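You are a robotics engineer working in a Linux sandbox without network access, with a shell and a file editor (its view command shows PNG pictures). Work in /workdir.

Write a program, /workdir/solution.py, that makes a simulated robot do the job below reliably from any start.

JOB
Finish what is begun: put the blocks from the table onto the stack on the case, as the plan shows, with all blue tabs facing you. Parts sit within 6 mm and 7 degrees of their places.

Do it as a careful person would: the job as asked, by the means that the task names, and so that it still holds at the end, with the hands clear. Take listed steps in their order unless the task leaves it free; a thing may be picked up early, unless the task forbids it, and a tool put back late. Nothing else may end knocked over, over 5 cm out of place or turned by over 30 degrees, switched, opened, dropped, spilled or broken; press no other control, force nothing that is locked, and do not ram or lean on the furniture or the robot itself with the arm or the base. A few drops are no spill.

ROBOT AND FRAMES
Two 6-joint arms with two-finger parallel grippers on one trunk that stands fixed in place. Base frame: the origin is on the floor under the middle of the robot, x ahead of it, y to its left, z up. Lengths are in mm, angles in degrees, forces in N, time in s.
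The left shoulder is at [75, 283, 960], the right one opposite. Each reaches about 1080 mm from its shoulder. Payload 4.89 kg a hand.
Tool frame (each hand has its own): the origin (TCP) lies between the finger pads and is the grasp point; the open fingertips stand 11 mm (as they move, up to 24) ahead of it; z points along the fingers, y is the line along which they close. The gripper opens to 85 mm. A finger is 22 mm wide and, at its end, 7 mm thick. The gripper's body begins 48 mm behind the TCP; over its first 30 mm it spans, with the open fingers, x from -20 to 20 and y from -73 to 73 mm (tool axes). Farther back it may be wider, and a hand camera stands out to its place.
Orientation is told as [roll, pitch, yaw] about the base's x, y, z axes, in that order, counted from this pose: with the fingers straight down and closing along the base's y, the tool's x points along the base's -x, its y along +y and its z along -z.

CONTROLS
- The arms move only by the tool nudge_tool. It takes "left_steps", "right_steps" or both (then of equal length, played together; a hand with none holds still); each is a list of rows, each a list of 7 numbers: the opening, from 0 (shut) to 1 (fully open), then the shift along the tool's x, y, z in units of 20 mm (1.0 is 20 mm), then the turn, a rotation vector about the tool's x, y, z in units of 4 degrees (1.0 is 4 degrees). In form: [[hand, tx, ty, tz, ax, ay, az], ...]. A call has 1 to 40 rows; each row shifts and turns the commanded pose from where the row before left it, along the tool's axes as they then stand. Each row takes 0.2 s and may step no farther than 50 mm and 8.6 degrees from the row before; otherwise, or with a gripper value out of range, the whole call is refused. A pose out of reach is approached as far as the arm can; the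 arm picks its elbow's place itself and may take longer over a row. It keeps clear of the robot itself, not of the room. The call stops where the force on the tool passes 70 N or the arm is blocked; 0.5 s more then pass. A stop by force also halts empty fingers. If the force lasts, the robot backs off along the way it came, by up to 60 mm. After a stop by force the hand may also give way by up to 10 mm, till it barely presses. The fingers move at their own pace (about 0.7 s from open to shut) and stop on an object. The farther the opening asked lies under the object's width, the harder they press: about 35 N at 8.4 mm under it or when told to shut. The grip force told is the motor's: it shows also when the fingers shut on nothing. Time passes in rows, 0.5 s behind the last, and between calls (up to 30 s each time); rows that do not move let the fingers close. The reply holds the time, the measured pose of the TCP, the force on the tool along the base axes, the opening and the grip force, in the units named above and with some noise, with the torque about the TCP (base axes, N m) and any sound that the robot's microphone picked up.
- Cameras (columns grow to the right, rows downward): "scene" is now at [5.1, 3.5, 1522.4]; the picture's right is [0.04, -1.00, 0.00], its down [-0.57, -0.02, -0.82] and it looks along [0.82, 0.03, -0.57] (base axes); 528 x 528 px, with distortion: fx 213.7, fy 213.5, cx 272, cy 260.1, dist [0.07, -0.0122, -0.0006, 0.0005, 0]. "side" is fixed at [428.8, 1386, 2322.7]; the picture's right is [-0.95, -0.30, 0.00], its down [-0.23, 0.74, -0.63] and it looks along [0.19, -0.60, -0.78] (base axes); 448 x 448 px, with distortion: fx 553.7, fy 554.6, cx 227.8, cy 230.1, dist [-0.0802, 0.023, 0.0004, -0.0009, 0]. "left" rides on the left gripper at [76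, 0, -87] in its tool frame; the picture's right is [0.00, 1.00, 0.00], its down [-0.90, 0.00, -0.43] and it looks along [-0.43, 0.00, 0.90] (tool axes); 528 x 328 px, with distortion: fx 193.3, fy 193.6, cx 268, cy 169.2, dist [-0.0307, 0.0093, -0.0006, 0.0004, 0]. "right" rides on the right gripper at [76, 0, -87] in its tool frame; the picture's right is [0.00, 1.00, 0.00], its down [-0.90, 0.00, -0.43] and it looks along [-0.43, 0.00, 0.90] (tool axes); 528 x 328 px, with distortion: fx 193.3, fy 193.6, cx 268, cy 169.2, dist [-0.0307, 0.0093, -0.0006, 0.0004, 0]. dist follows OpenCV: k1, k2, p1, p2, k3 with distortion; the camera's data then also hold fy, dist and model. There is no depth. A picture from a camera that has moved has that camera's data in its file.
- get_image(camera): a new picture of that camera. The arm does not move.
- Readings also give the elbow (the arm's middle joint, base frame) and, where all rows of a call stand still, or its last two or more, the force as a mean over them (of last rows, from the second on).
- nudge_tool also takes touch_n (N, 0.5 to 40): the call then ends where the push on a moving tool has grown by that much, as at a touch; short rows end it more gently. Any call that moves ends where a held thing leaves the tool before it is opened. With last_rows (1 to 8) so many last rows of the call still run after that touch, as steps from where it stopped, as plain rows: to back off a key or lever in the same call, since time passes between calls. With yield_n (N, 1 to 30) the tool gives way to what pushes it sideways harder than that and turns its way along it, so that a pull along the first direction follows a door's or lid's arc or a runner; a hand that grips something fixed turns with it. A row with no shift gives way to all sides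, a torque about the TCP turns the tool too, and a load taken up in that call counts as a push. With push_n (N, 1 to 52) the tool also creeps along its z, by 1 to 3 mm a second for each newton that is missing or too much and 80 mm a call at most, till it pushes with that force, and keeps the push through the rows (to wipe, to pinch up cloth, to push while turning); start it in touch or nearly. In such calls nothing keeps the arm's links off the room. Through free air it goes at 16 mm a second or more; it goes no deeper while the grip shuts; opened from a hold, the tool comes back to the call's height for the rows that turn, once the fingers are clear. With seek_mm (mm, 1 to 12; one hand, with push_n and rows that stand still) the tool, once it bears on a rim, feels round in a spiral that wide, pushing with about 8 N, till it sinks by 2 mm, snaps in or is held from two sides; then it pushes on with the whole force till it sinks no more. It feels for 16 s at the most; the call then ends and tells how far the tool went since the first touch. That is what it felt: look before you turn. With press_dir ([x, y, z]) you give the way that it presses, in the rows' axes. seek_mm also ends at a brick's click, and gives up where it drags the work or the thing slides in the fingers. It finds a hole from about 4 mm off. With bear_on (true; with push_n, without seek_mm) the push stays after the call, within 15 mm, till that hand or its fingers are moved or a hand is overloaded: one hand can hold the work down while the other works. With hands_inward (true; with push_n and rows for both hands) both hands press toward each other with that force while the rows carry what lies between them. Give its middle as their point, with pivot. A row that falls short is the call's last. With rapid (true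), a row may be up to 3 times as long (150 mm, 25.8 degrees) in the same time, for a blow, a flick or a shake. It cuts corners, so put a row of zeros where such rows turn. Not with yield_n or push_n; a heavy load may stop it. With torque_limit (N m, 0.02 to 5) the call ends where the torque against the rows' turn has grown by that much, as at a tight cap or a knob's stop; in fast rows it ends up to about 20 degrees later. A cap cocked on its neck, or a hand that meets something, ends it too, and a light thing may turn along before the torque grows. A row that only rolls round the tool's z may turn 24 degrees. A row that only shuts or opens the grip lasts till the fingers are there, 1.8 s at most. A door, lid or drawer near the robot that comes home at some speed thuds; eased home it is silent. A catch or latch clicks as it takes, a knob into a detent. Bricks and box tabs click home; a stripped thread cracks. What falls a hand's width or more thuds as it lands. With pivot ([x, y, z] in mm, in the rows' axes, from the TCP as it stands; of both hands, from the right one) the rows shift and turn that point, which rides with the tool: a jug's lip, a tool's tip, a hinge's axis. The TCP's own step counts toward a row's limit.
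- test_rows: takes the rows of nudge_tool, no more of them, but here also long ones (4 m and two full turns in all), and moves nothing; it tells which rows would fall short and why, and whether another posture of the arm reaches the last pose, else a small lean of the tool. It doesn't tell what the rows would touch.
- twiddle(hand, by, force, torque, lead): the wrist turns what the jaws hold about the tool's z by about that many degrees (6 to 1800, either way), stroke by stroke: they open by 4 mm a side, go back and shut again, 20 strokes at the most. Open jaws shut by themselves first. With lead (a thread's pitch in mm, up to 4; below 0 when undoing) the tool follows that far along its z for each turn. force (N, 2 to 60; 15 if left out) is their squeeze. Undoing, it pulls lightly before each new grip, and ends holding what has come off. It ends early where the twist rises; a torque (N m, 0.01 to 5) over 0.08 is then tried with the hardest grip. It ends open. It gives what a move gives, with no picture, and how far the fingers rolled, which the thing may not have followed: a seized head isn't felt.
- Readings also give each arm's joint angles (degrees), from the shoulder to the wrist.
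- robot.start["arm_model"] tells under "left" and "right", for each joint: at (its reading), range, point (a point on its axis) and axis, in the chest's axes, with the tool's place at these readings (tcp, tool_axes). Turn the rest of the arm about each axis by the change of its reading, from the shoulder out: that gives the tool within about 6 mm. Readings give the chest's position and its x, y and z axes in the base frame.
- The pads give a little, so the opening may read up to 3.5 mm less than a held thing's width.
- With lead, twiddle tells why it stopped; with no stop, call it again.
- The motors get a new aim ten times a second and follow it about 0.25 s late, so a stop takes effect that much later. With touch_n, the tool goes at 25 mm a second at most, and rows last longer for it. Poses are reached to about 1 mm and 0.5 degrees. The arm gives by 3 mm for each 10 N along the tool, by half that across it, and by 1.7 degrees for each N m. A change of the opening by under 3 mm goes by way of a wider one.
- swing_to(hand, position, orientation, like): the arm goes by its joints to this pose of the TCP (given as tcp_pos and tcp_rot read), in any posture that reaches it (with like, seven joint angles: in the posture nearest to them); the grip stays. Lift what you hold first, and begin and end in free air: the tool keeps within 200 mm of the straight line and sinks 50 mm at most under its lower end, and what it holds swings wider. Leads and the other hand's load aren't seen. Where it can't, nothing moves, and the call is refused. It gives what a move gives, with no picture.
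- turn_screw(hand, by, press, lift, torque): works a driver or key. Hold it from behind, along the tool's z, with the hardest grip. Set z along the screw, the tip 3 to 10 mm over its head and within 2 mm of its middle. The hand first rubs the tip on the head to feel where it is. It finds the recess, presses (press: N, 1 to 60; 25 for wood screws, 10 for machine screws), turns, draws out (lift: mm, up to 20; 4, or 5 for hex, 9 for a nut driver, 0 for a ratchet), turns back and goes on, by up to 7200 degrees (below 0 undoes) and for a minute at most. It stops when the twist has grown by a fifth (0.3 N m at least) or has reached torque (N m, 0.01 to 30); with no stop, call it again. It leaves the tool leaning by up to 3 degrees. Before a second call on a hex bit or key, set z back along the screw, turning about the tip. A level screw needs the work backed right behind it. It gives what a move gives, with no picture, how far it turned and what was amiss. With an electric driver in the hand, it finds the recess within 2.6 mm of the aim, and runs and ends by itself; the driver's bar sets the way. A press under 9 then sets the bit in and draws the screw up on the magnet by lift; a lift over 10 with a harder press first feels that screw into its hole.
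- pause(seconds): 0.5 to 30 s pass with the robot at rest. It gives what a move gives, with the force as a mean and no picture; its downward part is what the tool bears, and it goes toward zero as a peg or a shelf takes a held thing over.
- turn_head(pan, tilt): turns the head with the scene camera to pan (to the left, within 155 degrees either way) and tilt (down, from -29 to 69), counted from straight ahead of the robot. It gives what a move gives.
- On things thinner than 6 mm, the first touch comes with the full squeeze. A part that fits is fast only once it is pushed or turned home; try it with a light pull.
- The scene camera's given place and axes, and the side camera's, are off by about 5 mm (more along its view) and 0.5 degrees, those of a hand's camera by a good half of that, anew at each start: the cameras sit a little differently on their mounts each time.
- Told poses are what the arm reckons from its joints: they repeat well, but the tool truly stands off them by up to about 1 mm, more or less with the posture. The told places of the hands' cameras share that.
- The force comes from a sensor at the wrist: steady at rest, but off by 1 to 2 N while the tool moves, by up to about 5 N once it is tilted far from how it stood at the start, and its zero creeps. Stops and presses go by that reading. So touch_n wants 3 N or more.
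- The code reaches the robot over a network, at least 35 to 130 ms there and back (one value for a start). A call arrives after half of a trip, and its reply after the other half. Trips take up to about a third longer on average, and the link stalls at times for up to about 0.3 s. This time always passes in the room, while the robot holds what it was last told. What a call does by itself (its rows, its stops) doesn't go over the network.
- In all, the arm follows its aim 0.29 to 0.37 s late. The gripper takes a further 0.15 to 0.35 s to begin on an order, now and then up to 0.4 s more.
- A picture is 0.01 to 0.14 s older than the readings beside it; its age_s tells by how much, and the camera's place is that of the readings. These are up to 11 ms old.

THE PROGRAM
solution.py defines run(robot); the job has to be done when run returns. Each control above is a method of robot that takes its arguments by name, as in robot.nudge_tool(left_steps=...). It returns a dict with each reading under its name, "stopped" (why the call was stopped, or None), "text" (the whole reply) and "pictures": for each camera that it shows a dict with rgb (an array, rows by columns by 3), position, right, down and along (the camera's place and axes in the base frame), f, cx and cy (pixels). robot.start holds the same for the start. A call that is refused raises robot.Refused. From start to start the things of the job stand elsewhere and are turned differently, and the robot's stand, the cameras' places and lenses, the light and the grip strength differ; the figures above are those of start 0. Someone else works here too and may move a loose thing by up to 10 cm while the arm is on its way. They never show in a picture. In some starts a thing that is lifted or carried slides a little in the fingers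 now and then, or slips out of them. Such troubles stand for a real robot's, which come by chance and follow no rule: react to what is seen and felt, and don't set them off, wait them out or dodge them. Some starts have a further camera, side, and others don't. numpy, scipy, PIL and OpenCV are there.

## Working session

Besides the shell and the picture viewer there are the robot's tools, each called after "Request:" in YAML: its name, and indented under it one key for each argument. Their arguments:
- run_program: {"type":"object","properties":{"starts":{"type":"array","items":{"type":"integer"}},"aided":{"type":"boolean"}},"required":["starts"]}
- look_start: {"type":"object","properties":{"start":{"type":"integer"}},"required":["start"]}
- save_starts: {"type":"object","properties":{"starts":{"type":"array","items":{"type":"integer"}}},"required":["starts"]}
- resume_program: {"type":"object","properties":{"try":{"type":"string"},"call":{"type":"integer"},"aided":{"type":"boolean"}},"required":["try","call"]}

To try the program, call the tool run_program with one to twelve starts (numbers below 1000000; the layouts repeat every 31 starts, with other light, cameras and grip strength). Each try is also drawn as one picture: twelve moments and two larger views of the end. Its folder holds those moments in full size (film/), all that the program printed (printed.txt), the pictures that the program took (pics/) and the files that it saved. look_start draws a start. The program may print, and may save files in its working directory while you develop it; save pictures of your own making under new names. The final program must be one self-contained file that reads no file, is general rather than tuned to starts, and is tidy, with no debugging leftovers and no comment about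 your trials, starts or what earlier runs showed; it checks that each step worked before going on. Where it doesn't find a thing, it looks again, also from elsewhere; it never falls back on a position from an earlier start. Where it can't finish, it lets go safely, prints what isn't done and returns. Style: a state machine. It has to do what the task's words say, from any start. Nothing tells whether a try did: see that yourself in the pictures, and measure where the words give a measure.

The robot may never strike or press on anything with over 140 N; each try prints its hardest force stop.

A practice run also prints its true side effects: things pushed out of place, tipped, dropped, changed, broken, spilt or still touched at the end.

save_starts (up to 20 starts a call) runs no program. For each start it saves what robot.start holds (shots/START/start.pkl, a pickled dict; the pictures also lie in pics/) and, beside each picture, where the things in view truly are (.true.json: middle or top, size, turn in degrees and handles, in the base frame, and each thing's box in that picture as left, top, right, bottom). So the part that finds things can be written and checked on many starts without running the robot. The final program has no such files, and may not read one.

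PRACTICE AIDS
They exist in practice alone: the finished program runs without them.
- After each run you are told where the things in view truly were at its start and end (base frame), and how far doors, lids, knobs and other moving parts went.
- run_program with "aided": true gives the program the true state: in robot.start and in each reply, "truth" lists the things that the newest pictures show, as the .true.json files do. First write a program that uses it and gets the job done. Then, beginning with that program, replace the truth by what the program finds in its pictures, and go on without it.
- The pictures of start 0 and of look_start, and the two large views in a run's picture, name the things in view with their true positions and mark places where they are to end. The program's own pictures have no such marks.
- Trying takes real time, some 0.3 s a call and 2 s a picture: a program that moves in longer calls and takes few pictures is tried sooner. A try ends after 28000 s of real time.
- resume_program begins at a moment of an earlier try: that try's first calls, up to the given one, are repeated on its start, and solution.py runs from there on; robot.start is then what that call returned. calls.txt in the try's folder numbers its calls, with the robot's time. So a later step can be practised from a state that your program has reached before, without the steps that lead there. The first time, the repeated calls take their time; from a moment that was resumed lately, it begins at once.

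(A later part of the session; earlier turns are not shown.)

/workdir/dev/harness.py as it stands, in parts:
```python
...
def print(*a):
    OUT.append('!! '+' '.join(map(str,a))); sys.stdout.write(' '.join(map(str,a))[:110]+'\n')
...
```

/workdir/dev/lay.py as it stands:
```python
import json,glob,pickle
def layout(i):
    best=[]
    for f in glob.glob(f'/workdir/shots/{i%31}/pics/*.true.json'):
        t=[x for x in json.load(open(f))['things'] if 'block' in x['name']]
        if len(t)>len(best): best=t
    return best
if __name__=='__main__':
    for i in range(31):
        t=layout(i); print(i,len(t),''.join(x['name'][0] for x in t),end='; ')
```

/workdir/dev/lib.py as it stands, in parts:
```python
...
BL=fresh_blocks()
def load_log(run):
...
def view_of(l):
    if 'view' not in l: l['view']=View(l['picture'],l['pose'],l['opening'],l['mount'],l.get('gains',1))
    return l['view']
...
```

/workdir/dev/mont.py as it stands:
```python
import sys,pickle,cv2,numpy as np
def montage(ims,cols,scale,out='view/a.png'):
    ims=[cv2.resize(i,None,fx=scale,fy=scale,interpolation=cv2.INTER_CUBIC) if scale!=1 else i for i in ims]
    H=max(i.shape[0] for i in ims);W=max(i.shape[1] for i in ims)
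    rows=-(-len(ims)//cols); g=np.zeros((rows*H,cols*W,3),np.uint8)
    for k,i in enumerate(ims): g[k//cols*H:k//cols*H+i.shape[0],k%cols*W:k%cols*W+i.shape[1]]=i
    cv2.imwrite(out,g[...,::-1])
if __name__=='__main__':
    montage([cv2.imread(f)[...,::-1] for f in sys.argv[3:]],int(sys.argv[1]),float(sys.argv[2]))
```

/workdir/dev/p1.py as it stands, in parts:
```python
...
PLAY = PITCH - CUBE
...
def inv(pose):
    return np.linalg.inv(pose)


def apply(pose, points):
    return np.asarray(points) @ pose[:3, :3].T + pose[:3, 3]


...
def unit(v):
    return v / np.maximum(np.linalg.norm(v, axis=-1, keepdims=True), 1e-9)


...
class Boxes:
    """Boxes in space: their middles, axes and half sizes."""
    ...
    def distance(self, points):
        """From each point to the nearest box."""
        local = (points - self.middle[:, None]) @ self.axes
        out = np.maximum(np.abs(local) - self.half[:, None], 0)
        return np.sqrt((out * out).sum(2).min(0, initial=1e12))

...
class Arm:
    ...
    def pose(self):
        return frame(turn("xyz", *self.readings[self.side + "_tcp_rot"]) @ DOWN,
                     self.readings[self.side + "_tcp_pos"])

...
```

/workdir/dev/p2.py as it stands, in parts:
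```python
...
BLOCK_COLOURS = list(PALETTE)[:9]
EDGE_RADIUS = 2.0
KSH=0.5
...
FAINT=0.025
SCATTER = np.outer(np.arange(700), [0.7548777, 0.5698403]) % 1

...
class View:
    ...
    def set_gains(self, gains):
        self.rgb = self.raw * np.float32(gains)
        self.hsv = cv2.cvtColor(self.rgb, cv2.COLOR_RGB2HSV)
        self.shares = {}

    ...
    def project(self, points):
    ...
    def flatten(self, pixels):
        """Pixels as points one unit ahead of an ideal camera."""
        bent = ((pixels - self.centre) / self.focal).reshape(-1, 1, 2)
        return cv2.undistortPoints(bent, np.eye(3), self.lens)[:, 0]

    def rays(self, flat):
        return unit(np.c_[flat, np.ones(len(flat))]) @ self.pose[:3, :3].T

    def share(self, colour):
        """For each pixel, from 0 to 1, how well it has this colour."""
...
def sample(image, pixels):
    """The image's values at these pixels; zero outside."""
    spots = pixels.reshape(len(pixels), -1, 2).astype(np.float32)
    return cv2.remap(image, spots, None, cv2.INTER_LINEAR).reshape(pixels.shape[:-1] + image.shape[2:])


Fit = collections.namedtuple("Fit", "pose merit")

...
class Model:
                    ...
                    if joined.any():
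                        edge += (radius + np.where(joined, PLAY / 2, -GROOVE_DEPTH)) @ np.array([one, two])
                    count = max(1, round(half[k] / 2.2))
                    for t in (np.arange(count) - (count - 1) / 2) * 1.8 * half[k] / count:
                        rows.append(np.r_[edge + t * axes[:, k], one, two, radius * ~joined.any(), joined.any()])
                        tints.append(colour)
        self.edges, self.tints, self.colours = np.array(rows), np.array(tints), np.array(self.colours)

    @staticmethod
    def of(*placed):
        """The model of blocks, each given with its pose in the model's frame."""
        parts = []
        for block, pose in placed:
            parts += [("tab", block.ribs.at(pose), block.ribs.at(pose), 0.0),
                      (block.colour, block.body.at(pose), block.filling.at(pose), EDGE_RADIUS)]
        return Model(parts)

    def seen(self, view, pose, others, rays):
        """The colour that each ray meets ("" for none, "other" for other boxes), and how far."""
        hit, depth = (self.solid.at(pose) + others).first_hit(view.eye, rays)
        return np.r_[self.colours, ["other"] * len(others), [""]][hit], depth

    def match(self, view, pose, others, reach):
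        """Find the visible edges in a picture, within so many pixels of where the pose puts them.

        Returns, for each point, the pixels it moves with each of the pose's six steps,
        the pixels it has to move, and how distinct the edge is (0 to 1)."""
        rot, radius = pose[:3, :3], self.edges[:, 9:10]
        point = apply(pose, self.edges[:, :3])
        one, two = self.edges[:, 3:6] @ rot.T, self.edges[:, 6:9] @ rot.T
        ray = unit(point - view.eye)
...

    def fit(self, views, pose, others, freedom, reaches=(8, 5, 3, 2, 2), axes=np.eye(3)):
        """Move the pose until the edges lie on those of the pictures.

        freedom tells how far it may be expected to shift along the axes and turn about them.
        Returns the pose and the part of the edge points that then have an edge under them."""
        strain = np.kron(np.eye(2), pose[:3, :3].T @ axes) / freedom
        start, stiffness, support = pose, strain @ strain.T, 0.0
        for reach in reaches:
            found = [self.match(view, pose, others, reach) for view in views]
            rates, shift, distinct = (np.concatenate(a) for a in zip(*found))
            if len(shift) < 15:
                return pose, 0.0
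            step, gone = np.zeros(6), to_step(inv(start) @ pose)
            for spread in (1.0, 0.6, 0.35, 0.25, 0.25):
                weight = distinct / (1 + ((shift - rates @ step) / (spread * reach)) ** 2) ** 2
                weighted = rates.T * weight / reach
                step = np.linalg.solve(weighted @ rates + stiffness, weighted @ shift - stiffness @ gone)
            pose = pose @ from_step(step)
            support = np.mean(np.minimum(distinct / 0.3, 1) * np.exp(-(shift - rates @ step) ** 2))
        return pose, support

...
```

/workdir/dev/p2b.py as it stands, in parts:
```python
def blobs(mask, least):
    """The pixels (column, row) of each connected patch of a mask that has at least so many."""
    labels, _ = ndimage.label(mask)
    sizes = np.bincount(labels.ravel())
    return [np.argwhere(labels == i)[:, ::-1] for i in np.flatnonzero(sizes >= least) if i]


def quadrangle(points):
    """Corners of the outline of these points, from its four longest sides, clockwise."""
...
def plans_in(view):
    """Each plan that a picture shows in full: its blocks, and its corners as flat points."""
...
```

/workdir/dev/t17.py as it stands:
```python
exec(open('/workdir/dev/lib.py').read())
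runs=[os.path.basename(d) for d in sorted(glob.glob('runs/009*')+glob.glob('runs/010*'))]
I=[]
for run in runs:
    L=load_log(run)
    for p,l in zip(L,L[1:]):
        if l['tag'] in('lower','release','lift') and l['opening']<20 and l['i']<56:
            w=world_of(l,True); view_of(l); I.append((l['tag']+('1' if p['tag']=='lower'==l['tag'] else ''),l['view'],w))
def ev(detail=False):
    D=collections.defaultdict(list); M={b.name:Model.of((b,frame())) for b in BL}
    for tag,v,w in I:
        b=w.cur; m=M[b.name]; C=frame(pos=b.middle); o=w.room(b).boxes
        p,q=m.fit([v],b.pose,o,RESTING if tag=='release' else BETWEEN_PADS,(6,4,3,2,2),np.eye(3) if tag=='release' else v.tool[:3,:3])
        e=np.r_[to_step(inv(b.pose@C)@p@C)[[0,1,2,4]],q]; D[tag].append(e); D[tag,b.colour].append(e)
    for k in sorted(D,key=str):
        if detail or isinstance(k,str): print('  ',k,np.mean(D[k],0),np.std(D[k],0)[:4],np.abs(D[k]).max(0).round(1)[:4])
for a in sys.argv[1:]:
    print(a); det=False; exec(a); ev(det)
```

```bash
cd /workdir && time python dev/t17.py "EDGE_RADIUS=1.3;KSH=0.5" "EDGE_RADIUS=1.3;KSH=0" "EDGE_RADIUS=1.3;KSH=0.5;GWT=2" "EDGE_RADIUS=1.5;KSH=0.5;GWT=1"
```

```text
EDGE_RADIUS=1.3;KSH=0.5
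   lift [ 0.03 -0.02  0.19 -0.03  0.77] [0.54 0.33 0.76 0.62] [1.4 1.  2.3 1.4]
   lower [-0.3   0.07  0.5  -0.06  0.74] [0.6  0.3  0.86 0.65] [1.6 1.  3.  1.6]
   lower1 [-0.28  0.08  0.59 -0.03  0.71] [0.68 0.3  0.84 0.74] [2.4 0.7 3.1 3.1]
   release [-0.35 -0.26  0.52 -0.19  0.74] [0.89 0.63 1.43 0.94] [2.5 2.1 4.  4.2]
EDGE_RADIUS=1.3;KSH=0
   lift [ 0.02 -0.03  0.23 -0.05  0.77] [0.53 0.32 0.76 0.63] [1.4 1.1 2.  1.8]
   lower [-0.29  0.08  0.51 -0.03  0.74] [0.6  0.31 0.88 0.62] [1.6 0.9 2.9 1.6]
   lower1 [-0.28  0.09  0.62  0.    0.72] [0.69 0.31 0.81 0.74] [2.4 0.8 3.  3.1]
   release [-0.31  0.    0.03 -0.17  0.75] [0.94 0.61 1.55 0.91] [3.6 2.2 5.2 4.4]
EDGE_RADIUS=1.3;KSH=0.5;GWT=2
   lift [ 0.04 -0.06  0.33 -0.03  0.77] [0.55 0.35 0.82 0.64] [1.5 1.  2.2 1.5]
   lower [-0.27  0.13  0.54 -0.05  0.74] [0.6  0.34 0.88 0.59] [1.6 1.2 2.9 1.4]
   lower1 [-0.3   0.13  0.67  0.01  0.71] [0.7  0.32 0.85 0.79] [2.4 0.9 3.  3.1]
   release [-0.39 -0.11  0.22 -0.21  0.73] [0.87 0.65 1.45 0.85] [3.3 2.1 3.6 3.6]
EDGE_RADIUS=1.5;KSH=0.5;GWT=1
   lift [ 0.02 -0.02  0.34 -0.04  0.78] [0.52 0.33 0.75 0.61] [1.4 1.  2.1 1.3]
   lower [-0.3   0.08  0.64 -0.09  0.74] [0.6  0.3  0.87 0.63] [1.6 1.  3.2 1.4]
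   lower1 [-0.29  0.09  0.75 -0.03  0.71] [0.69 0.3  0.85 0.75] [2.6 0.8 3.2 3. ]
   release [-0.36 -0.24  0.69 -0.21  0.74] [0.89 0.63 1.45 0.96] [2.6 2.1 4.2 4.9]
real	0m55.356s
user	0m51.937s
sys	0m3.881s
```

```bash
cd /workdir/dev && cp p2.py /tmp/p2_old.py && python - <<'EOF'
s=open('p2.py').read()
a=s.index('EDGE_RADIUS = 2.0'); b=s.index('SCATTER =')
s=s[:a]+'''
# The cubes' edges are rounded, so a dark groove runs between each two of them.
EDGE_RADIUS = 1.3
GROOVE_DEPTH = 0.7

# The change of colour from pixel to pixel that a faint edge has.
FAINT = 0.025

# Points spread evenly over the unit square.
'''+s[b:]
a=s.index('Fit = collections.namedtuple'); b=s.index('    @staticmethod')
s=s[:a]+'''# Points on edges as a picture should show them: each one's place, its outward direction,
# the same two in the picture, the pixels to a mm, its colour, whether that colour lies on
# both sides (crease) and whether it is a groove.
Edges = collections.namedtuple("Edges", "point across pixel normal scale tint crease groove")

# A pose, and how well the pictures bear it out (0 to 1).
Fit = collections.namedtuple("Fit", "pose merit")


def better(*fits):
    return max(fits, key=lambda fit: fit.merit)


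def find_edges(view, edges, reach):
    """How many pixels outward of each point its edge lies, and how distinct it is (0 to 1)."""
    offsets = np.arange(-reach - 3, reach + 3.1, 0.5)
    line = edges.pixel[:, None] + offsets[:, None] * edges.normal[:, None]
    along = edges.normal[:, ::-1] * [1, -1] * np.maximum(edges.scale, 0.6)[:, None]
    profile = np.mean([sample(view.rgb, line + t * along[:, None])
                       for t in (-1.6, -0.8, 0, 0.8, 1.6)], 0)

    # A mere darkening of the background may be a shadow, so it counts half.
    change = profile[:, 2:] - profile[:, :-2]
    shade = unit(np.roll(profile, 4, 1))[:, 1:-1] * ~edges.crease[:, None, None]
    slope = np.linalg.norm(change - 0.5 * shade * (shade * change).sum(2, keepdims=True), axis=2)
    light = np.linalg.norm(profile, axis=2)
    dip = np.minimum(np.roll(light, 4, 1), np.roll(light, -4, 1)) - light
    strength = np.where(edges.groove[:, None], np.maximum(dip[:, 1:-1], 0), slope)
    usable = sample(view.usable, line) > 0.99
    strength *= usable[:, 2:] & usable[:, :-2]

    own = np.zeros(line.shape[:2])
    for colour in set(edges.tint):
        own[edges.tint == colour] = sample(view.share(colour), line[edges.tint == colour])
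    inside, outside = own[:, 2:-10], own[:, 10:-2]
    before, here, after = strength[:, 4:-6], strength[:, 5:-5], strength[:, 6:-4]
    distinct = (here ** 2 / (here ** 2 + FAINT ** 2) * ((here >= before) & (here > after))
                * (0.2 + 0.8 * inside) * (1 - 0.6 * np.abs(outside - edges.crease[:, None])))
    best = (distinct * here ** 0.3 * np.exp(-(offsets[6:-6] / reach) ** 2)).argmax(1)
    before, here, after, distinct = (a[np.arange(len(best)), best]
                                     for a in (before, here, after, distinct))
    peak = 0.25 * (after - before) / np.maximum(2 * here - before - after, 1e-6)
    return np.clip(offsets[6 + best] + peak, -reach - 1, reach + 1), distinct


class Model:
    """Coloured boxes that move as one, with points along their edges."""

    def __init__(self, parts):
        """parts: (colour, boxes to take edges from, boxes that fill it, edge radius)."""
        self.solid, colours, rows, tints = Boxes(), [], [], []
        for colour, boxes, filling, radius in parts:
            self.solid += filling
            colours += [colour] * len(filling)
            rows += self.edge_points(boxes, filling, radius)
            tints += [colour] * (len(rows) - len(tints))
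        self.edges, self.tints, self.colours = np.array(rows), np.array(tints), np.array(colours)

    @staticmethod
    def edge_points(boxes, filling, radius):
        """Rows of: a point on an edge's axis, its two faces' normals, its radius, 1 if a groove."""
        for middle, half, axes in zip(boxes.middle, boxes.half - radius, boxes.axes):
            for k, a, b in itertools.product(range(3), (-1, 1), (-1, 1)):
                faces = np.array([a * axes[:, k - 1], b * axes[:, k - 2]])
                edge = middle + [half[k - 1], half[k - 2]] @ faces
                joined = filling.distance(edge + 3 * radius * faces) < 0.1 * radius
                if joined.all():
                    continue
                groove, count = joined.any(), max(1, round(half[k] / 2.2))
                if groove:
                    edge += (radius + np.where(joined, PLAY / 2, -GROOVE_DEPTH)) @ faces
                for t in (np.arange(count) - (count - 1) / 2) * 1.8 * half[k] / count:
                    yield np.r_[edge + t * axes[:, k], faces.ravel(), radius * ~groove, groove]

'''+s[b:]
a=s.index('    def match(self'); b=s.index('    def fit(self')
s=s[:a]+'''    def outline(self, view, pose, others):
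        """The edges that a picture should show at this pose, or None."""
        point, radius = apply(pose, self.edges[:, :3]), self.edges[:, 9:10]
        one, two = self.edges[:, 3:6] @ pose[:3, :3].T, self.edges[:, 6:9] @ pose[:3, :3].T
        ray = unit(point - view.eye)
        facing = -np.c_[(ray * one).sum(1), (ray * two).sum(1)]
        crease = facing.min(1) > 0.03
        across = unit(np.cross(ray, np.cross(one, two)))
        across *= np.sign((across * (one + two)).sum(1, keepdims=True) + 1e-9)
        point += radius * np.where(crease[:, None], (one + two) / np.sqrt(2), across)
        pixel = view.project(point)
        normal = unit(view.project(point + np.cross(one, two)) - pixel)[:, ::-1] * [1, -1]
        scale = ((view.project(point + across) - pixel) * normal).sum(1)
        edges = Edges(point, across, pixel, normal * np.sign(scale)[:, None], np.abs(scale) + 1e-6,
                      self.tints, crease, self.edges[:, 10] > 0)
        shown = facing.max(1) > 0.05
        for side in (-4, 0, 4):
            shown &= sample(view.usable, pixel + side * normal) > 0.99
        edges = Edges(*(a[shown] for a in edges))

        sight, beside = edges.point - view.eye, edges.across * (0.5 + 1.6 / edges.scale)[:, None]
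        inner = self.seen(view, pose, others, unit(sight - beside))[0]
        outer = self.seen(view, pose, others, unit(sight + beside))[0]
        depth = self.seen(view, pose, others, unit(sight))[1]
        shown = ((inner == edges.tint) & (edges.crease == (outer == edges.tint))
                 & (depth > np.linalg.norm(sight, axis=1) - 2.5))
        return Edges(*(a[shown] for a in edges)) if shown.any() else None

    def match(self, view, pose, others, reach):
        """Find the edges in a picture, within so many pixels of where the pose puts them.

        Returns, for each point, the pixels it moves with each of the pose's six steps,
        the pixels it has to move, and how distinct the edge is."""
        edges = self.outline(view, pose, others)
        if edges is None:
            return np.zeros((0, 6)), np.zeros(0), np.zeros(0)
        push = edges.across @ pose[:3, :3] * edges.scale[:, None]
        rates = np.c_[push, np.radians(np.cross(apply(inv(pose), edges.point), push))]
        return (rates, *find_edges(view, edges, reach))

'''+s[b:]
open('p2.py','w').write(s)
EOF
cd /workdir && time python dev/t17.py "pass"
```

```text
pass
   lift [ 0.03 -0.02  0.19 -0.03  0.77] [0.54 0.33 0.76 0.62] [1.4 1.  2.3 1.4]
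   lower [-0.3   0.07  0.5  -0.06  0.74] [0.6  0.3  0.86 0.65] [1.6 1.  3.  1.6]
   lower1 [-0.28  0.08  0.59 -0.03  0.71] [0.68 0.3  0.84 0.74] [2.4 0.7 3.1 3.1]
   release [-0.35 -0.26  0.52 -0.19  0.74] [0.89 0.63 1.42 0.94] [2.5 2.1 4.  4.2]
real	0m17.970s
user	0m15.027s
sys	0m3.490s
```

```bash
cd /workdir && cat > dev/t18.py <<'EOF'
exec(open('/workdir/dev/lib.py').read())
runs=[os.path.basename(d) for d in sorted(glob.glob('runs/009*')+glob.glob('runs/010*'))]
want=sorted((b.name,b.cells) for b in BL)
for run in runs:
    L=load_log(run); print(run, L[0]['gains'],L[9]['gains'],end=' ')
    for g in [None,(1,1,1),(1.15,1,.85),(.85,1,1.15),(1.25,1,.75),(1,1.12,1),(1,.88,1),(.6,.6,.6),(1.4,1.4,1.4)]:
        V=[view_of(l) for l in L[:10]]
        for v,l in zip(V,L):
            v.raw0=getattr(v,'raw0',v.raw); v.raw=v.raw0 if g is None else np.clip(v.raw0*np.float32(l['gains']*g),0,1); v.set_gains(1)
        n=[sorted((b.name,b.cells) for b in p[0])==want for v in V for p in plans_in(v)]
        print(f'{sum(n)}/{len(n)}',end=' ')
    print()
EOF
time python dev/t18.py
```

```text
009_start0 [1.04 1.01 0.96] [1.03 1.01 0.96] 5/5 6/6 0/0 0/0 0/0 0/0 3/4 6/6 0/0 
009_start16 [1.   1.01 0.99] [1.02 1.   0.98] 3/3 3/3 0/0 0/0 0/0 4/4 1/1 3/3 1/1 
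009_start3 [0.98 1.02 1.01] [1.06 0.99 0.96] 4/4 4/4 0/0 0/0 0/0 0/0 4/5 4/5 0/0 
010_start100 [0.99 1.02 0.99] [1.03 1.   0.97] 4/4 4/4 0/0 0/0 0/0 4/4 4/4 4/4 0/0 
010_start101 [1. 1. 1.] [1.   1.   0.99] 4/4 4/4 0/0 0/0 0/0 2/2 4/4 4/4 0/0 
010_start102 [0.97 1.01 1.02] [0.95 1.   1.05] 5/6 6/6 0/0 0/0 0/0 2/2 5/5 6/6 0/0 
010_start103 [0.98 1.01 1.02] [1.01 1.   0.99] 4/4 2/2 0/0 0/0 0/0 0/0 2/2 2/2 0/0 
010_start104 [1.08 0.99 0.94] [1.05 1.02 0.94] 4/4 4/4 0/0 0/0 0/0 4/4 4/4 4/4 0/0 
010_start105 [1.02 0.99 0.98] [1.   0.99 1.01] 2/2 2/2 0/0 0/0 0/0 0/0 1/1 2/2 0/0 
010_start106 [1.   1.01 0.99] [1. 1. 1.] 6/6 6/6 0/0 0/0 0/0 6/6 5/5 6/6 0/0 
010_start107 [0.88 1.03 1.12] [1. 1. 1.] 1/1 3/3 0/0 0/0 0/0 2/2 5/5 3/3 0/0 
010_start108 [1.02 1.01 0.97] [1.02 1.   0.98] 3/3 3/3 0/0 0/0 0/0 0/0 4/4 3/3 0/0 
010_start110 [0.99 0.99 1.01] [1.   0.99 1.01] 4/4 4/4 0/0 0/0 0/0 4/4 3/3 4/4 0/0 
010_start111 [0.99 1.01 1.01] [0.97 1.02 1.02] 4/4 3/3 0/0 0/0 0/0 2/2 3/3 3/3 0/0 
010_start112 [0.93 1.   1.07] [1.02 1.   0.99] 5/5 5/5 0/0 0/0 0/0 5/5 5/5 5/5 3/3 
real	2m33.250s
user	2m31.945s
sys	0m0.904s
```

```bash
cd /workdir && sed -i 's/v.rgb/v.raw/g' dev/t16.py && python dev/t16.py 2>&1 | tail -24; cat > dev/v7.py <<'EOF'
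exec(open('/workdir/dev/lib.py').read())
ims=[]
for run in ['010_start107','010_start105','010_start112']:
    L=load_log(run)
    ims+=[L[i]['picture']['rgb'] for i in (1,2,6,7)]
W=np.vstack([np.hstack(ims[i:i+4]) for i in (0,4,8)])
cv2.imwrite('view/a.png',W[...,::-1])
EOF
python dev/v7.py
```

```text
0 l [0.97 1.06 0.97 1.06 1.   0.97 1.26 0.76 1.04 0.94 1.24 0.78]
16 l [1.   1.01 1.   1.   1.04 0.91 1.33 0.73 1.07 0.89 1.05 0.91]
3 l [1.04 1.01 1.03 1.01 1.06 0.92 1.36 0.73 1.1  0.89 1.08 0.91]
100 l [1.03 1.03 1.03 1.01 1.07 0.92 1.38 0.72 1.11 0.88 1.09 0.92]
101 l [1.   1.   1.   1.01 1.03 0.91 1.3  0.73 1.06 0.89 1.05 0.9 ]
102 l [1.05 0.99 1.03 1.   1.06 0.91 1.35 0.7  1.1  0.86 1.08 0.89]
103 l [1.03 0.99 1.02 1.   1.05 0.92 1.33 0.71 1.1  0.88 1.08 0.88]
104 l [0.92 1.05 0.94 1.05 0.97 0.95 1.25 0.75 0.97 0.93 1.22 0.76]
105 l [0.97 1.   0.98 1.02 1.01 0.92 1.23 0.73 1.05 0.88 1.23 0.73]
106 l [1.01 1.03 1.   1.02 1.03 0.92 1.34 0.72 1.07 0.9  1.05 0.93]
107 l [1.16 0.92 1.14 0.93 1.19 0.84 1.52 0.66 1.25 0.79 1.21 0.84]
108 l [0.98 1.03 0.98 1.03 1.01 0.94 1.29 0.74 1.04 0.91 1.03 0.92]
110 l [1.   0.98 1.   0.99 1.04 0.9  1.34 0.7  1.07 0.86 1.04 0.89]
111 l [1.03 1.   1.01 1.01 1.05 0.91 1.34 0.71 1.09 0.86 1.08 0.8 ]
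112 l [1.07 0.94  nan  nan 1.1  0.84 1.42 0.66 1.13 0.8  1.12 0.84]
raw [0.043, 0.033, 0.042, 0.031, 0.039, 0.031, 0.042, 0.036, 0.044, 0.041, 0.053, 0.081]
case [0.0, 0.0, 0.011, 0.014, 0.01, 0.014, 0.018, 0.02, 0.009, 0.016, 0.061, 0.088] [1.   1.01]
white [0.011, 0.014, 0.0, 0.0, 0.009, 0.012, 0.017, 0.017, 0.012, 0.016, 0.064, 0.09] [1.01 1.01]
paper [0.01, 0.014, 0.009, 0.012, 0.0, 0.0, 0.013, 0.015, 0.011, 0.014, 0.059, 0.089] [1.04 0.92]
wood [0.018, 0.02, 0.017, 0.017, 0.013, 0.015, 0.0, 0.0, 0.019, 0.021, 0.065, 0.082] [1.33 0.71]
floor [0.009, 0.016, 0.012, 0.016, 0.011, 0.014, 0.019, 0.021, 0.0, 0.0, 0.06, 0.093] [1.07 0.88]
auto [0.061, 0.088, 0.064, 0.09, 0.059, 0.089, 0.065, 0.082, 0.06, 0.093, 0.0, 0.0] [1.09 0.81]
```

View /workdir/view/a.png

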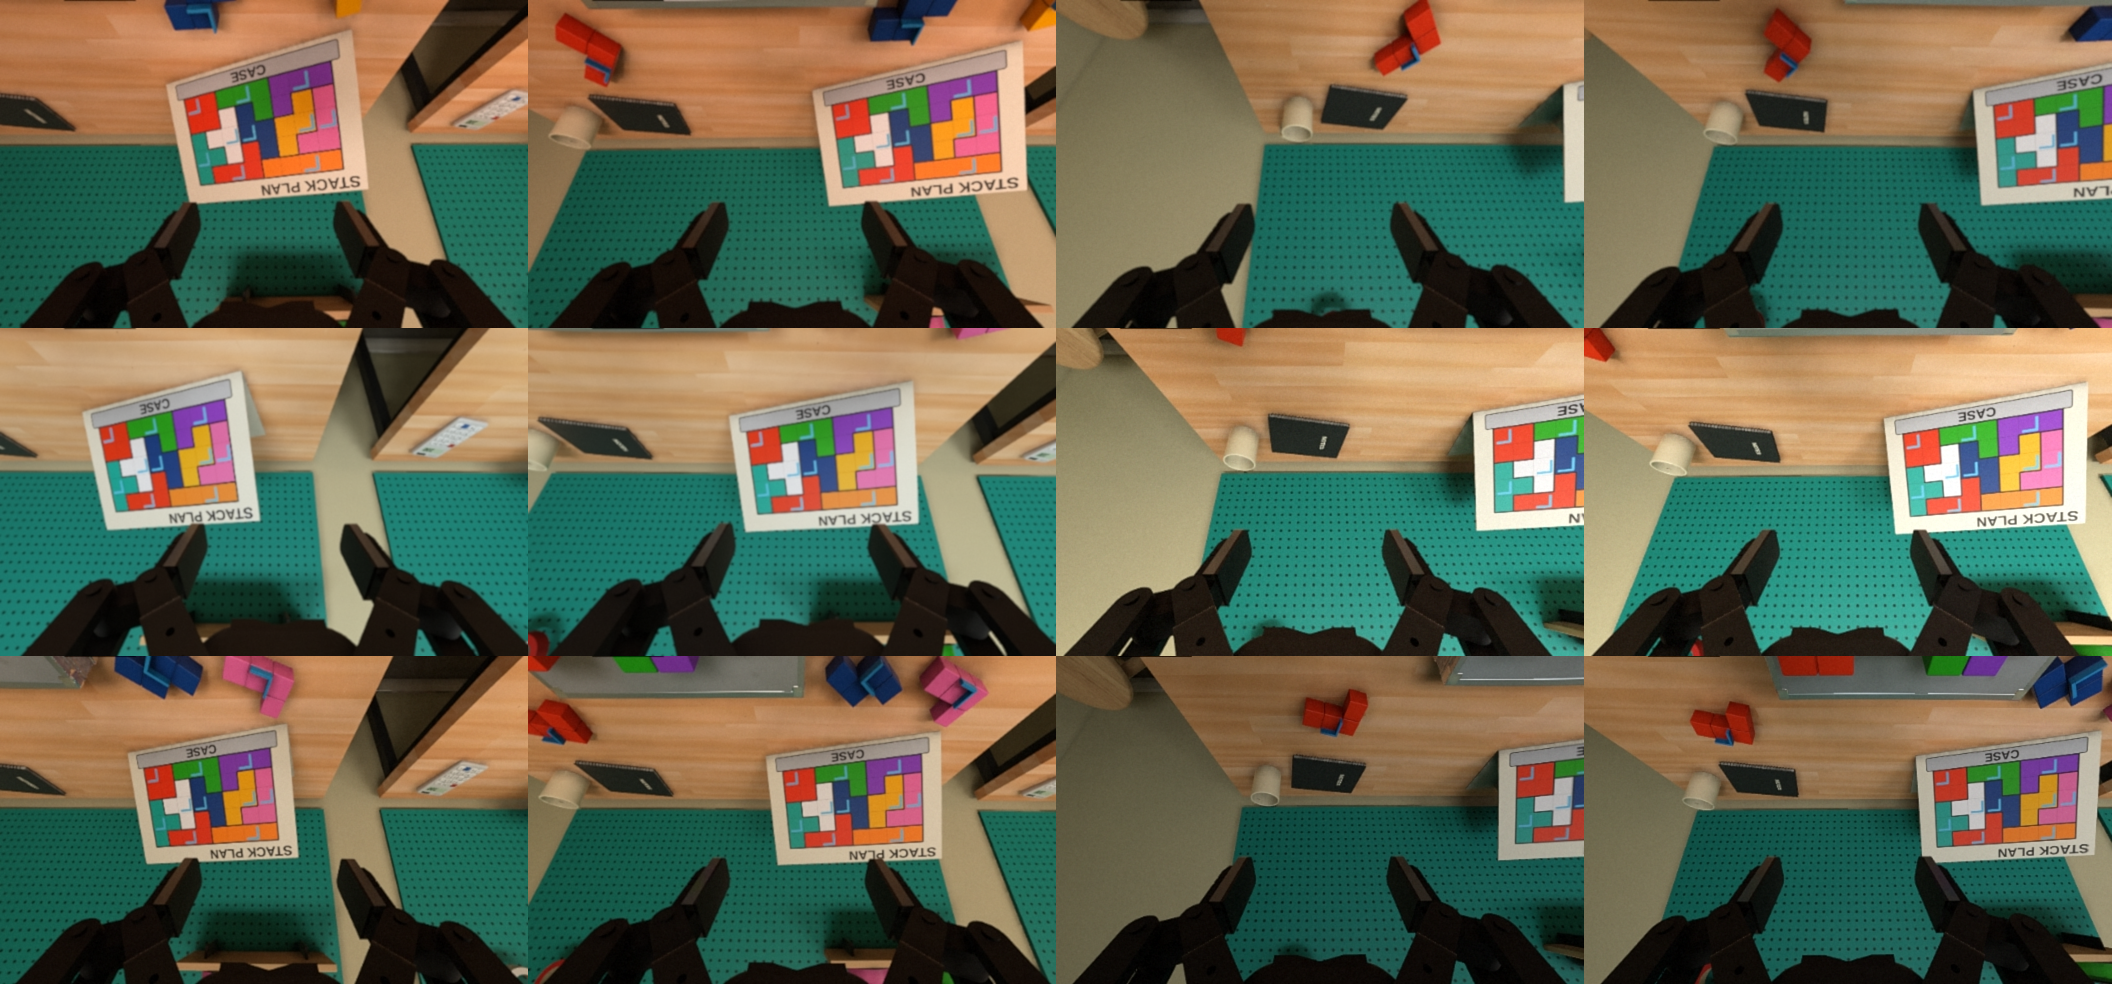

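```bash
cd /workdir && cat > dev/t19.py <<'EOF'
exec(open('/workdir/dev/lib.py').read())
def wood(rgb):
    rgb=rgb.astype(np.float32)/255; h=cv2.cvtColor(rgb,cv2.COLOR_RGB2HSV); m=(h[...,0]>15)&(h[...,0]<45)&(h[...,1]>.33)&(h[...,1]<.68)&(h[...,2]>.3)
    return np.median(rgb[m],0),m.mean()
def floor(rgb):
    rgb=rgb.astype(np.float32)/255; h=cv2.cvtColor(rgb,cv2.COLOR_RGB2HSV); p=rgb[5:40,200:330].reshape(-1,3)
    return np.median(p,0)
A=[]
for i in range(40):
    s=pickle.load(open(f'shots/{i}/start.pkl','rb'))
    r=[]
    for c in('left','right'):
        w,n=wood(s['pictures'][c]['rgb']); r+=[w[1],w[0]/w[1],w[2]/w[1]]
    A.append(r)
A=np.array(A); print(A[np.argsort(A[:,0])][[0,1,2,-3,-2,-1]]); print(A.mean(0),np.log(A).std(0),A.min(0),A.max(0)); print(np.corrcoef(A.T).round(2))
runs=[os.path.basename(d) for d in sorted(glob.glob('runs/009*')+glob.glob('runs/010*'))]
want=sorted((b.name,b.cells) for b in BL)
for run in runs[::2]:
    L=load_log(run); 
    for i in (2,7):
        v=view_of(L[i]); r0=v.raw; print(run,i,wood(L[i-2]['picture']['rgb'])[0],end=' ')
        for g in (1,1.1,1.2,1.3,1.4,1.5):
            v.raw=np.clip(r0*g,0,1); v.set_gains(1)
            n=[sorted((b.name,b.cells) for b in p[0])==want for p in plans_in(v)]
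            print(f'{sum(n)}/{len(n)}',end=' ')
        print()
EOF
time python dev/t19.py
```

```text
[[0.4  1.47 0.75 0.56 1.32 0.71]
 [0.44 1.39 0.72 0.47 1.36 0.72]
 [0.45 1.44 0.68 0.43 1.37 0.67]
 [0.69 1.31 0.7  0.6  1.31 0.69]
 [0.7  1.29 0.75 0.61 1.3  0.74]
 [0.73 1.3  0.76 0.6  1.33 0.69]]
[0.58 1.33 0.72 0.5  1.35 0.69] [0.13 0.04 0.03 0.12 0.03 0.03] [0.4  1.25 0.67 0.36 1.26 0.64] [0.73 1.47 0.76 0.61 1.42 0.74]
[[ 1.   -0.64  0.26  0.47 -0.41  0.06]
 [-0.64  1.   -0.43 -0.43  0.25 -0.02]
 [ 0.26 -0.43  1.    0.57 -0.26  0.5 ]
 [ 0.47 -0.43  0.57  1.   -0.54  0.43]
 [-0.41  0.25 -0.26 -0.54  1.   -0.5 ]
 [ 0.06 -0.02  0.5   0.43 -0.5   1.  ]]
009_start0 2 [0.82 0.64 0.49] 2/2 2/2 0/0 0/0 0/0 0/0 
009_start0 7 [0.76 0.58 0.42] 0/0 0/0 0/0 0/0 0/0 0/0 
009_start3 2 [0.95 0.71 0.52] 2/2 2/2 0/0 0/0 0/0 0/0 
009_start3 7 [0.69 0.54 0.38] 0/0 0/0 0/0 0/0 0/0 0/0 
010_start101 2 [0.87 0.67 0.49] 2/2 2/2 0/0 0/0 0/0 0/0 
010_start101 7 [0.74 0.55 0.39] 0/0 0/0 0/0 0/0 0/0 0/0 
010_start103 2 [0.88 0.68 0.48] 2/2 0/0 0/0 0/0 0/0 0/0 
010_start103 7 [0.82 0.63 0.44] 0/0 0/0 0/0 0/0 0/0 0/0 
010_start105 2 [0.76 0.6  0.44] 0/0 0/0 0/0 0/0 0/0 0/0 
010_start105 7 [0.8  0.62 0.44] 0/0 0/0 0/0 0/0 0/0 0/0 
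010_start107 2 [0.82 0.54 0.35] 0/0 0/0 0/0 0/0 0/0 0/0 
010_start107 7 [0.71 0.52 0.35] 0/0 0/0 0/0 0/0 0/0 0/0 
010_start110 2 [0.73 0.55 0.38] 2/2 2/2 0/0 0/0 0/0 0/0 
010_start110 7 [0.72 0.54 0.36] 0/0 0/0 0/0 0/0 0/0 0/0 
010_start112 2 [0.75 0.53 0.35] 1/1 1/1 1/1 1/1 0/0 0/0 
010_start112 7 [0.6  0.45 0.31] 2/2 2/2 2/2 2/2 2/2 0/0 
real	0m15.529s
user	0m15.302s
sys	0m0.386s
```

```bash
cd /workdir && cat > dev/t20.py <<'EOF'
exec(open('/workdir/dev/lib.py').read())
ims=[]
for run,i,g in [('010_start105',2,1),('010_start107',2,1),('010_start103',2,1.1),('009_start3',2,1.2),('009_start3',2,1),('010_start105',7,1)]:
    L=load_log(run); v=view_of(L[i]); v.raw=np.clip(v.raw*g,0,1); v.set_gains(1); view=v
    mask=ndimage.binary_closing(view.hsv[..., 1] * view.usable > .3, np.ones((3, 3)))
    ims.append(np.vstack([(v.rgb*255).astype(np.uint8),np.repeat(mask[...,None],3,2).astype(np.uint8)*255]))
    for pixels in blobs(mask,1500):
        areas = [sample(view.share(colour), pixels[::20]).mean() for colour in BLOCK_COLOURS]
        if np.sum(np.greater(areas, 0.03)) >= 4:
            corners = quadrangle(view.flatten(pixels)); upward = (corners + np.roll(corners, -1, 0)) @ view.pose[2, :2]
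            corners = np.roll(corners, -upward.argmax(), 0)
            warp = cv2.getPerspectiveTransform(np.float32([(0, 5), (8, 5), (8, 0), (0, 0)]), np.float32(corners))
            def px(p): return view.project(view.eye+view.rays(cv2.perspectiveTransform(np.array(p,float)[None],warp)[0]))
            print(run,g)
            for b in BL:
                c=np.array([c for c in b.cells if c!=b.tab]); 
                ins=lambda c:sample(view.rgb,px(np.add(c,list(itertools.product((0.42, 0.6, 0.78), (0.22, 0.4, 0.58)))))).mean(0)
                st=lambda c:sample(view.rgb,px(np.add(c,[spot for t in (0.3, 0.45, 0.6) for edge in (0.14, 0.2, 0.26) for spot in ((t, 1 - edge), (edge, 1 - t))]))).mean(0)
                print('  ',b.colour,sample(view.hsv,px(c+.5)).mean(0),np.array([np.linalg.norm(ins(k)-st(k)) for k in [b.tab,*c]]))
cv2.imwrite('view/a.png',np.vstack([np.hstack(ims[:3]),np.hstack(ims[3:])])[...,::-1])
EOF
python dev/t20.py
```

```text
010_start105 1
   green [112.94   0.77   0.6 ] [0.43 0.02 0.03 0.01]
   purple [275.36   0.61   0.69] [0.26 0.01 0.02 0.02]
   red [9.25 0.85 0.85] [0.48 0.01 0.05 0.01]
   blue [221.62   0.61   0.51] [0.37 0.02 0.04 0.02]
   white [208.59   0.02   0.88] [0.25 0.01 0.05 0.  ]
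   yellow [42.52  0.77  0.88] [0.4  0.02 0.01 0.02]
   pink [329.09   0.46   0.87] [0.23 0.02 0.01 0.  ]
   teal [172.45   0.72   0.64] [0.17 0.05 0.03 0.12]
   red [8.15 0.76 0.86] [0.41 0.04 0.05 0.01]
   orange [28.37  0.68  0.89] [0.32 0.01 0.01 0.01]
010_start103 1.1
   green [112.36   0.73   0.79] [0.59 0.02 0.04 0.03]
   purple [277.55   0.61   0.93] [0.37 0.02 0.   0.04]
   red [9.12 0.8  1.  ] [0.65 0.02 0.04 0.03]
   blue [222.8    0.58   0.65] [0.5  0.03 0.04 0.01]
   white [0. 0. 1.] [0.18 0.01 0.02 0.  ]
   yellow [50.17  0.77  1.  ] [0.5  0.01 0.01 0.03]
   pink [322.66   0.41   1.  ] [0.25 0.   0.01 0.  ]
   teal [170.97   0.63   0.83] [0.24 0.07 0.05 0.1 ]
   red [9.13 0.71 1.  ] [0.57 0.03 0.02 0.02]
   orange [33.97  0.67  1.  ] [0.46 0.01 0.01 0.01]
009_start3 1.2
   green [113.05   0.75   0.73] [0.53 0.02 0.02 0.03]
   purple [277.23   0.64   0.89] [0.36 0.01 0.02 0.01]
   red [7.78 0.83 1.  ] [0.61 0.02 0.03 0.03]
   blue [222.61   0.61   0.63] [0.47 0.02 0.02 0.02]
   white [0. 0. 1.] [0.2 0.  0.  0. ]
   yellow [48.18  0.83  1.  ] [0.56 0.02 0.01 0.03]
   pink [323.88   0.44   1.  ] [0.31 0.   0.01 0.01]
   teal [173.01   0.65   0.78] [0.25 0.02 0.02 0.04]
   red [8.23 0.74 1.  ] [0.55 0.02 0.02 0.01]
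   orange [33.28  0.74  1.  ] [0.56 0.03 0.02 0.01]
009_start3 1
   green [113.05   0.75   0.61] [0.44 0.02 0.02 0.03]
   purple [277.23   0.64   0.75] [0.31 0.01 0.01 0.01]
   red [7.39 0.84 0.87] [0.51 0.01 0.02 0.03]
   blue [222.61   0.61   0.52] [0.4  0.01 0.01 0.02]
   white [125.06   0.05   0.94] [0.29 0.03 0.01 0.02]
   yellow [39.01  0.86  1.  ] [0.52 0.02 0.01 0.02]
   pink [333.54   0.52   0.97] [0.35 0.   0.01 0.01]
   teal [173.01   0.65   0.65] [0.21 0.02 0.02 0.04]
   red [6.92 0.77 0.95] [0.49 0.02 0.02 0.01]
   orange [26.39  0.79  1.  ] [0.52 0.03 0.01 0.01]
010_start105 1
   green [112.41   0.72   0.74] [0.42 0.02 0.03 0.01]
   purple [278.07   0.59   0.83] [0.28 0.01 0.   0.01]
   red [8.5  0.78 0.99] [0.49 0.01 0.03 0.01]
   blue [221.39   0.55   0.6 ] [0.41 0.01 0.02 0.01]
   white [127.7   0.    1. ] [0.27 0.   0.02 0.  ]
   yellow [44.53  0.73  1.  ] [0.43 0.01 0.02 0.02]
   pink [330.12   0.44   1.  ] [0.26 0.01 0.01 0.01]
   teal [169.97   0.61   0.77] [0.21 0.04 0.02 0.09]
   red [8.4  0.71 1.  ] [0.47 0.02 0.03 0.01]
   orange [30.79  0.65  1.  ] [0.4  0.01 0.01 0.  ]
```

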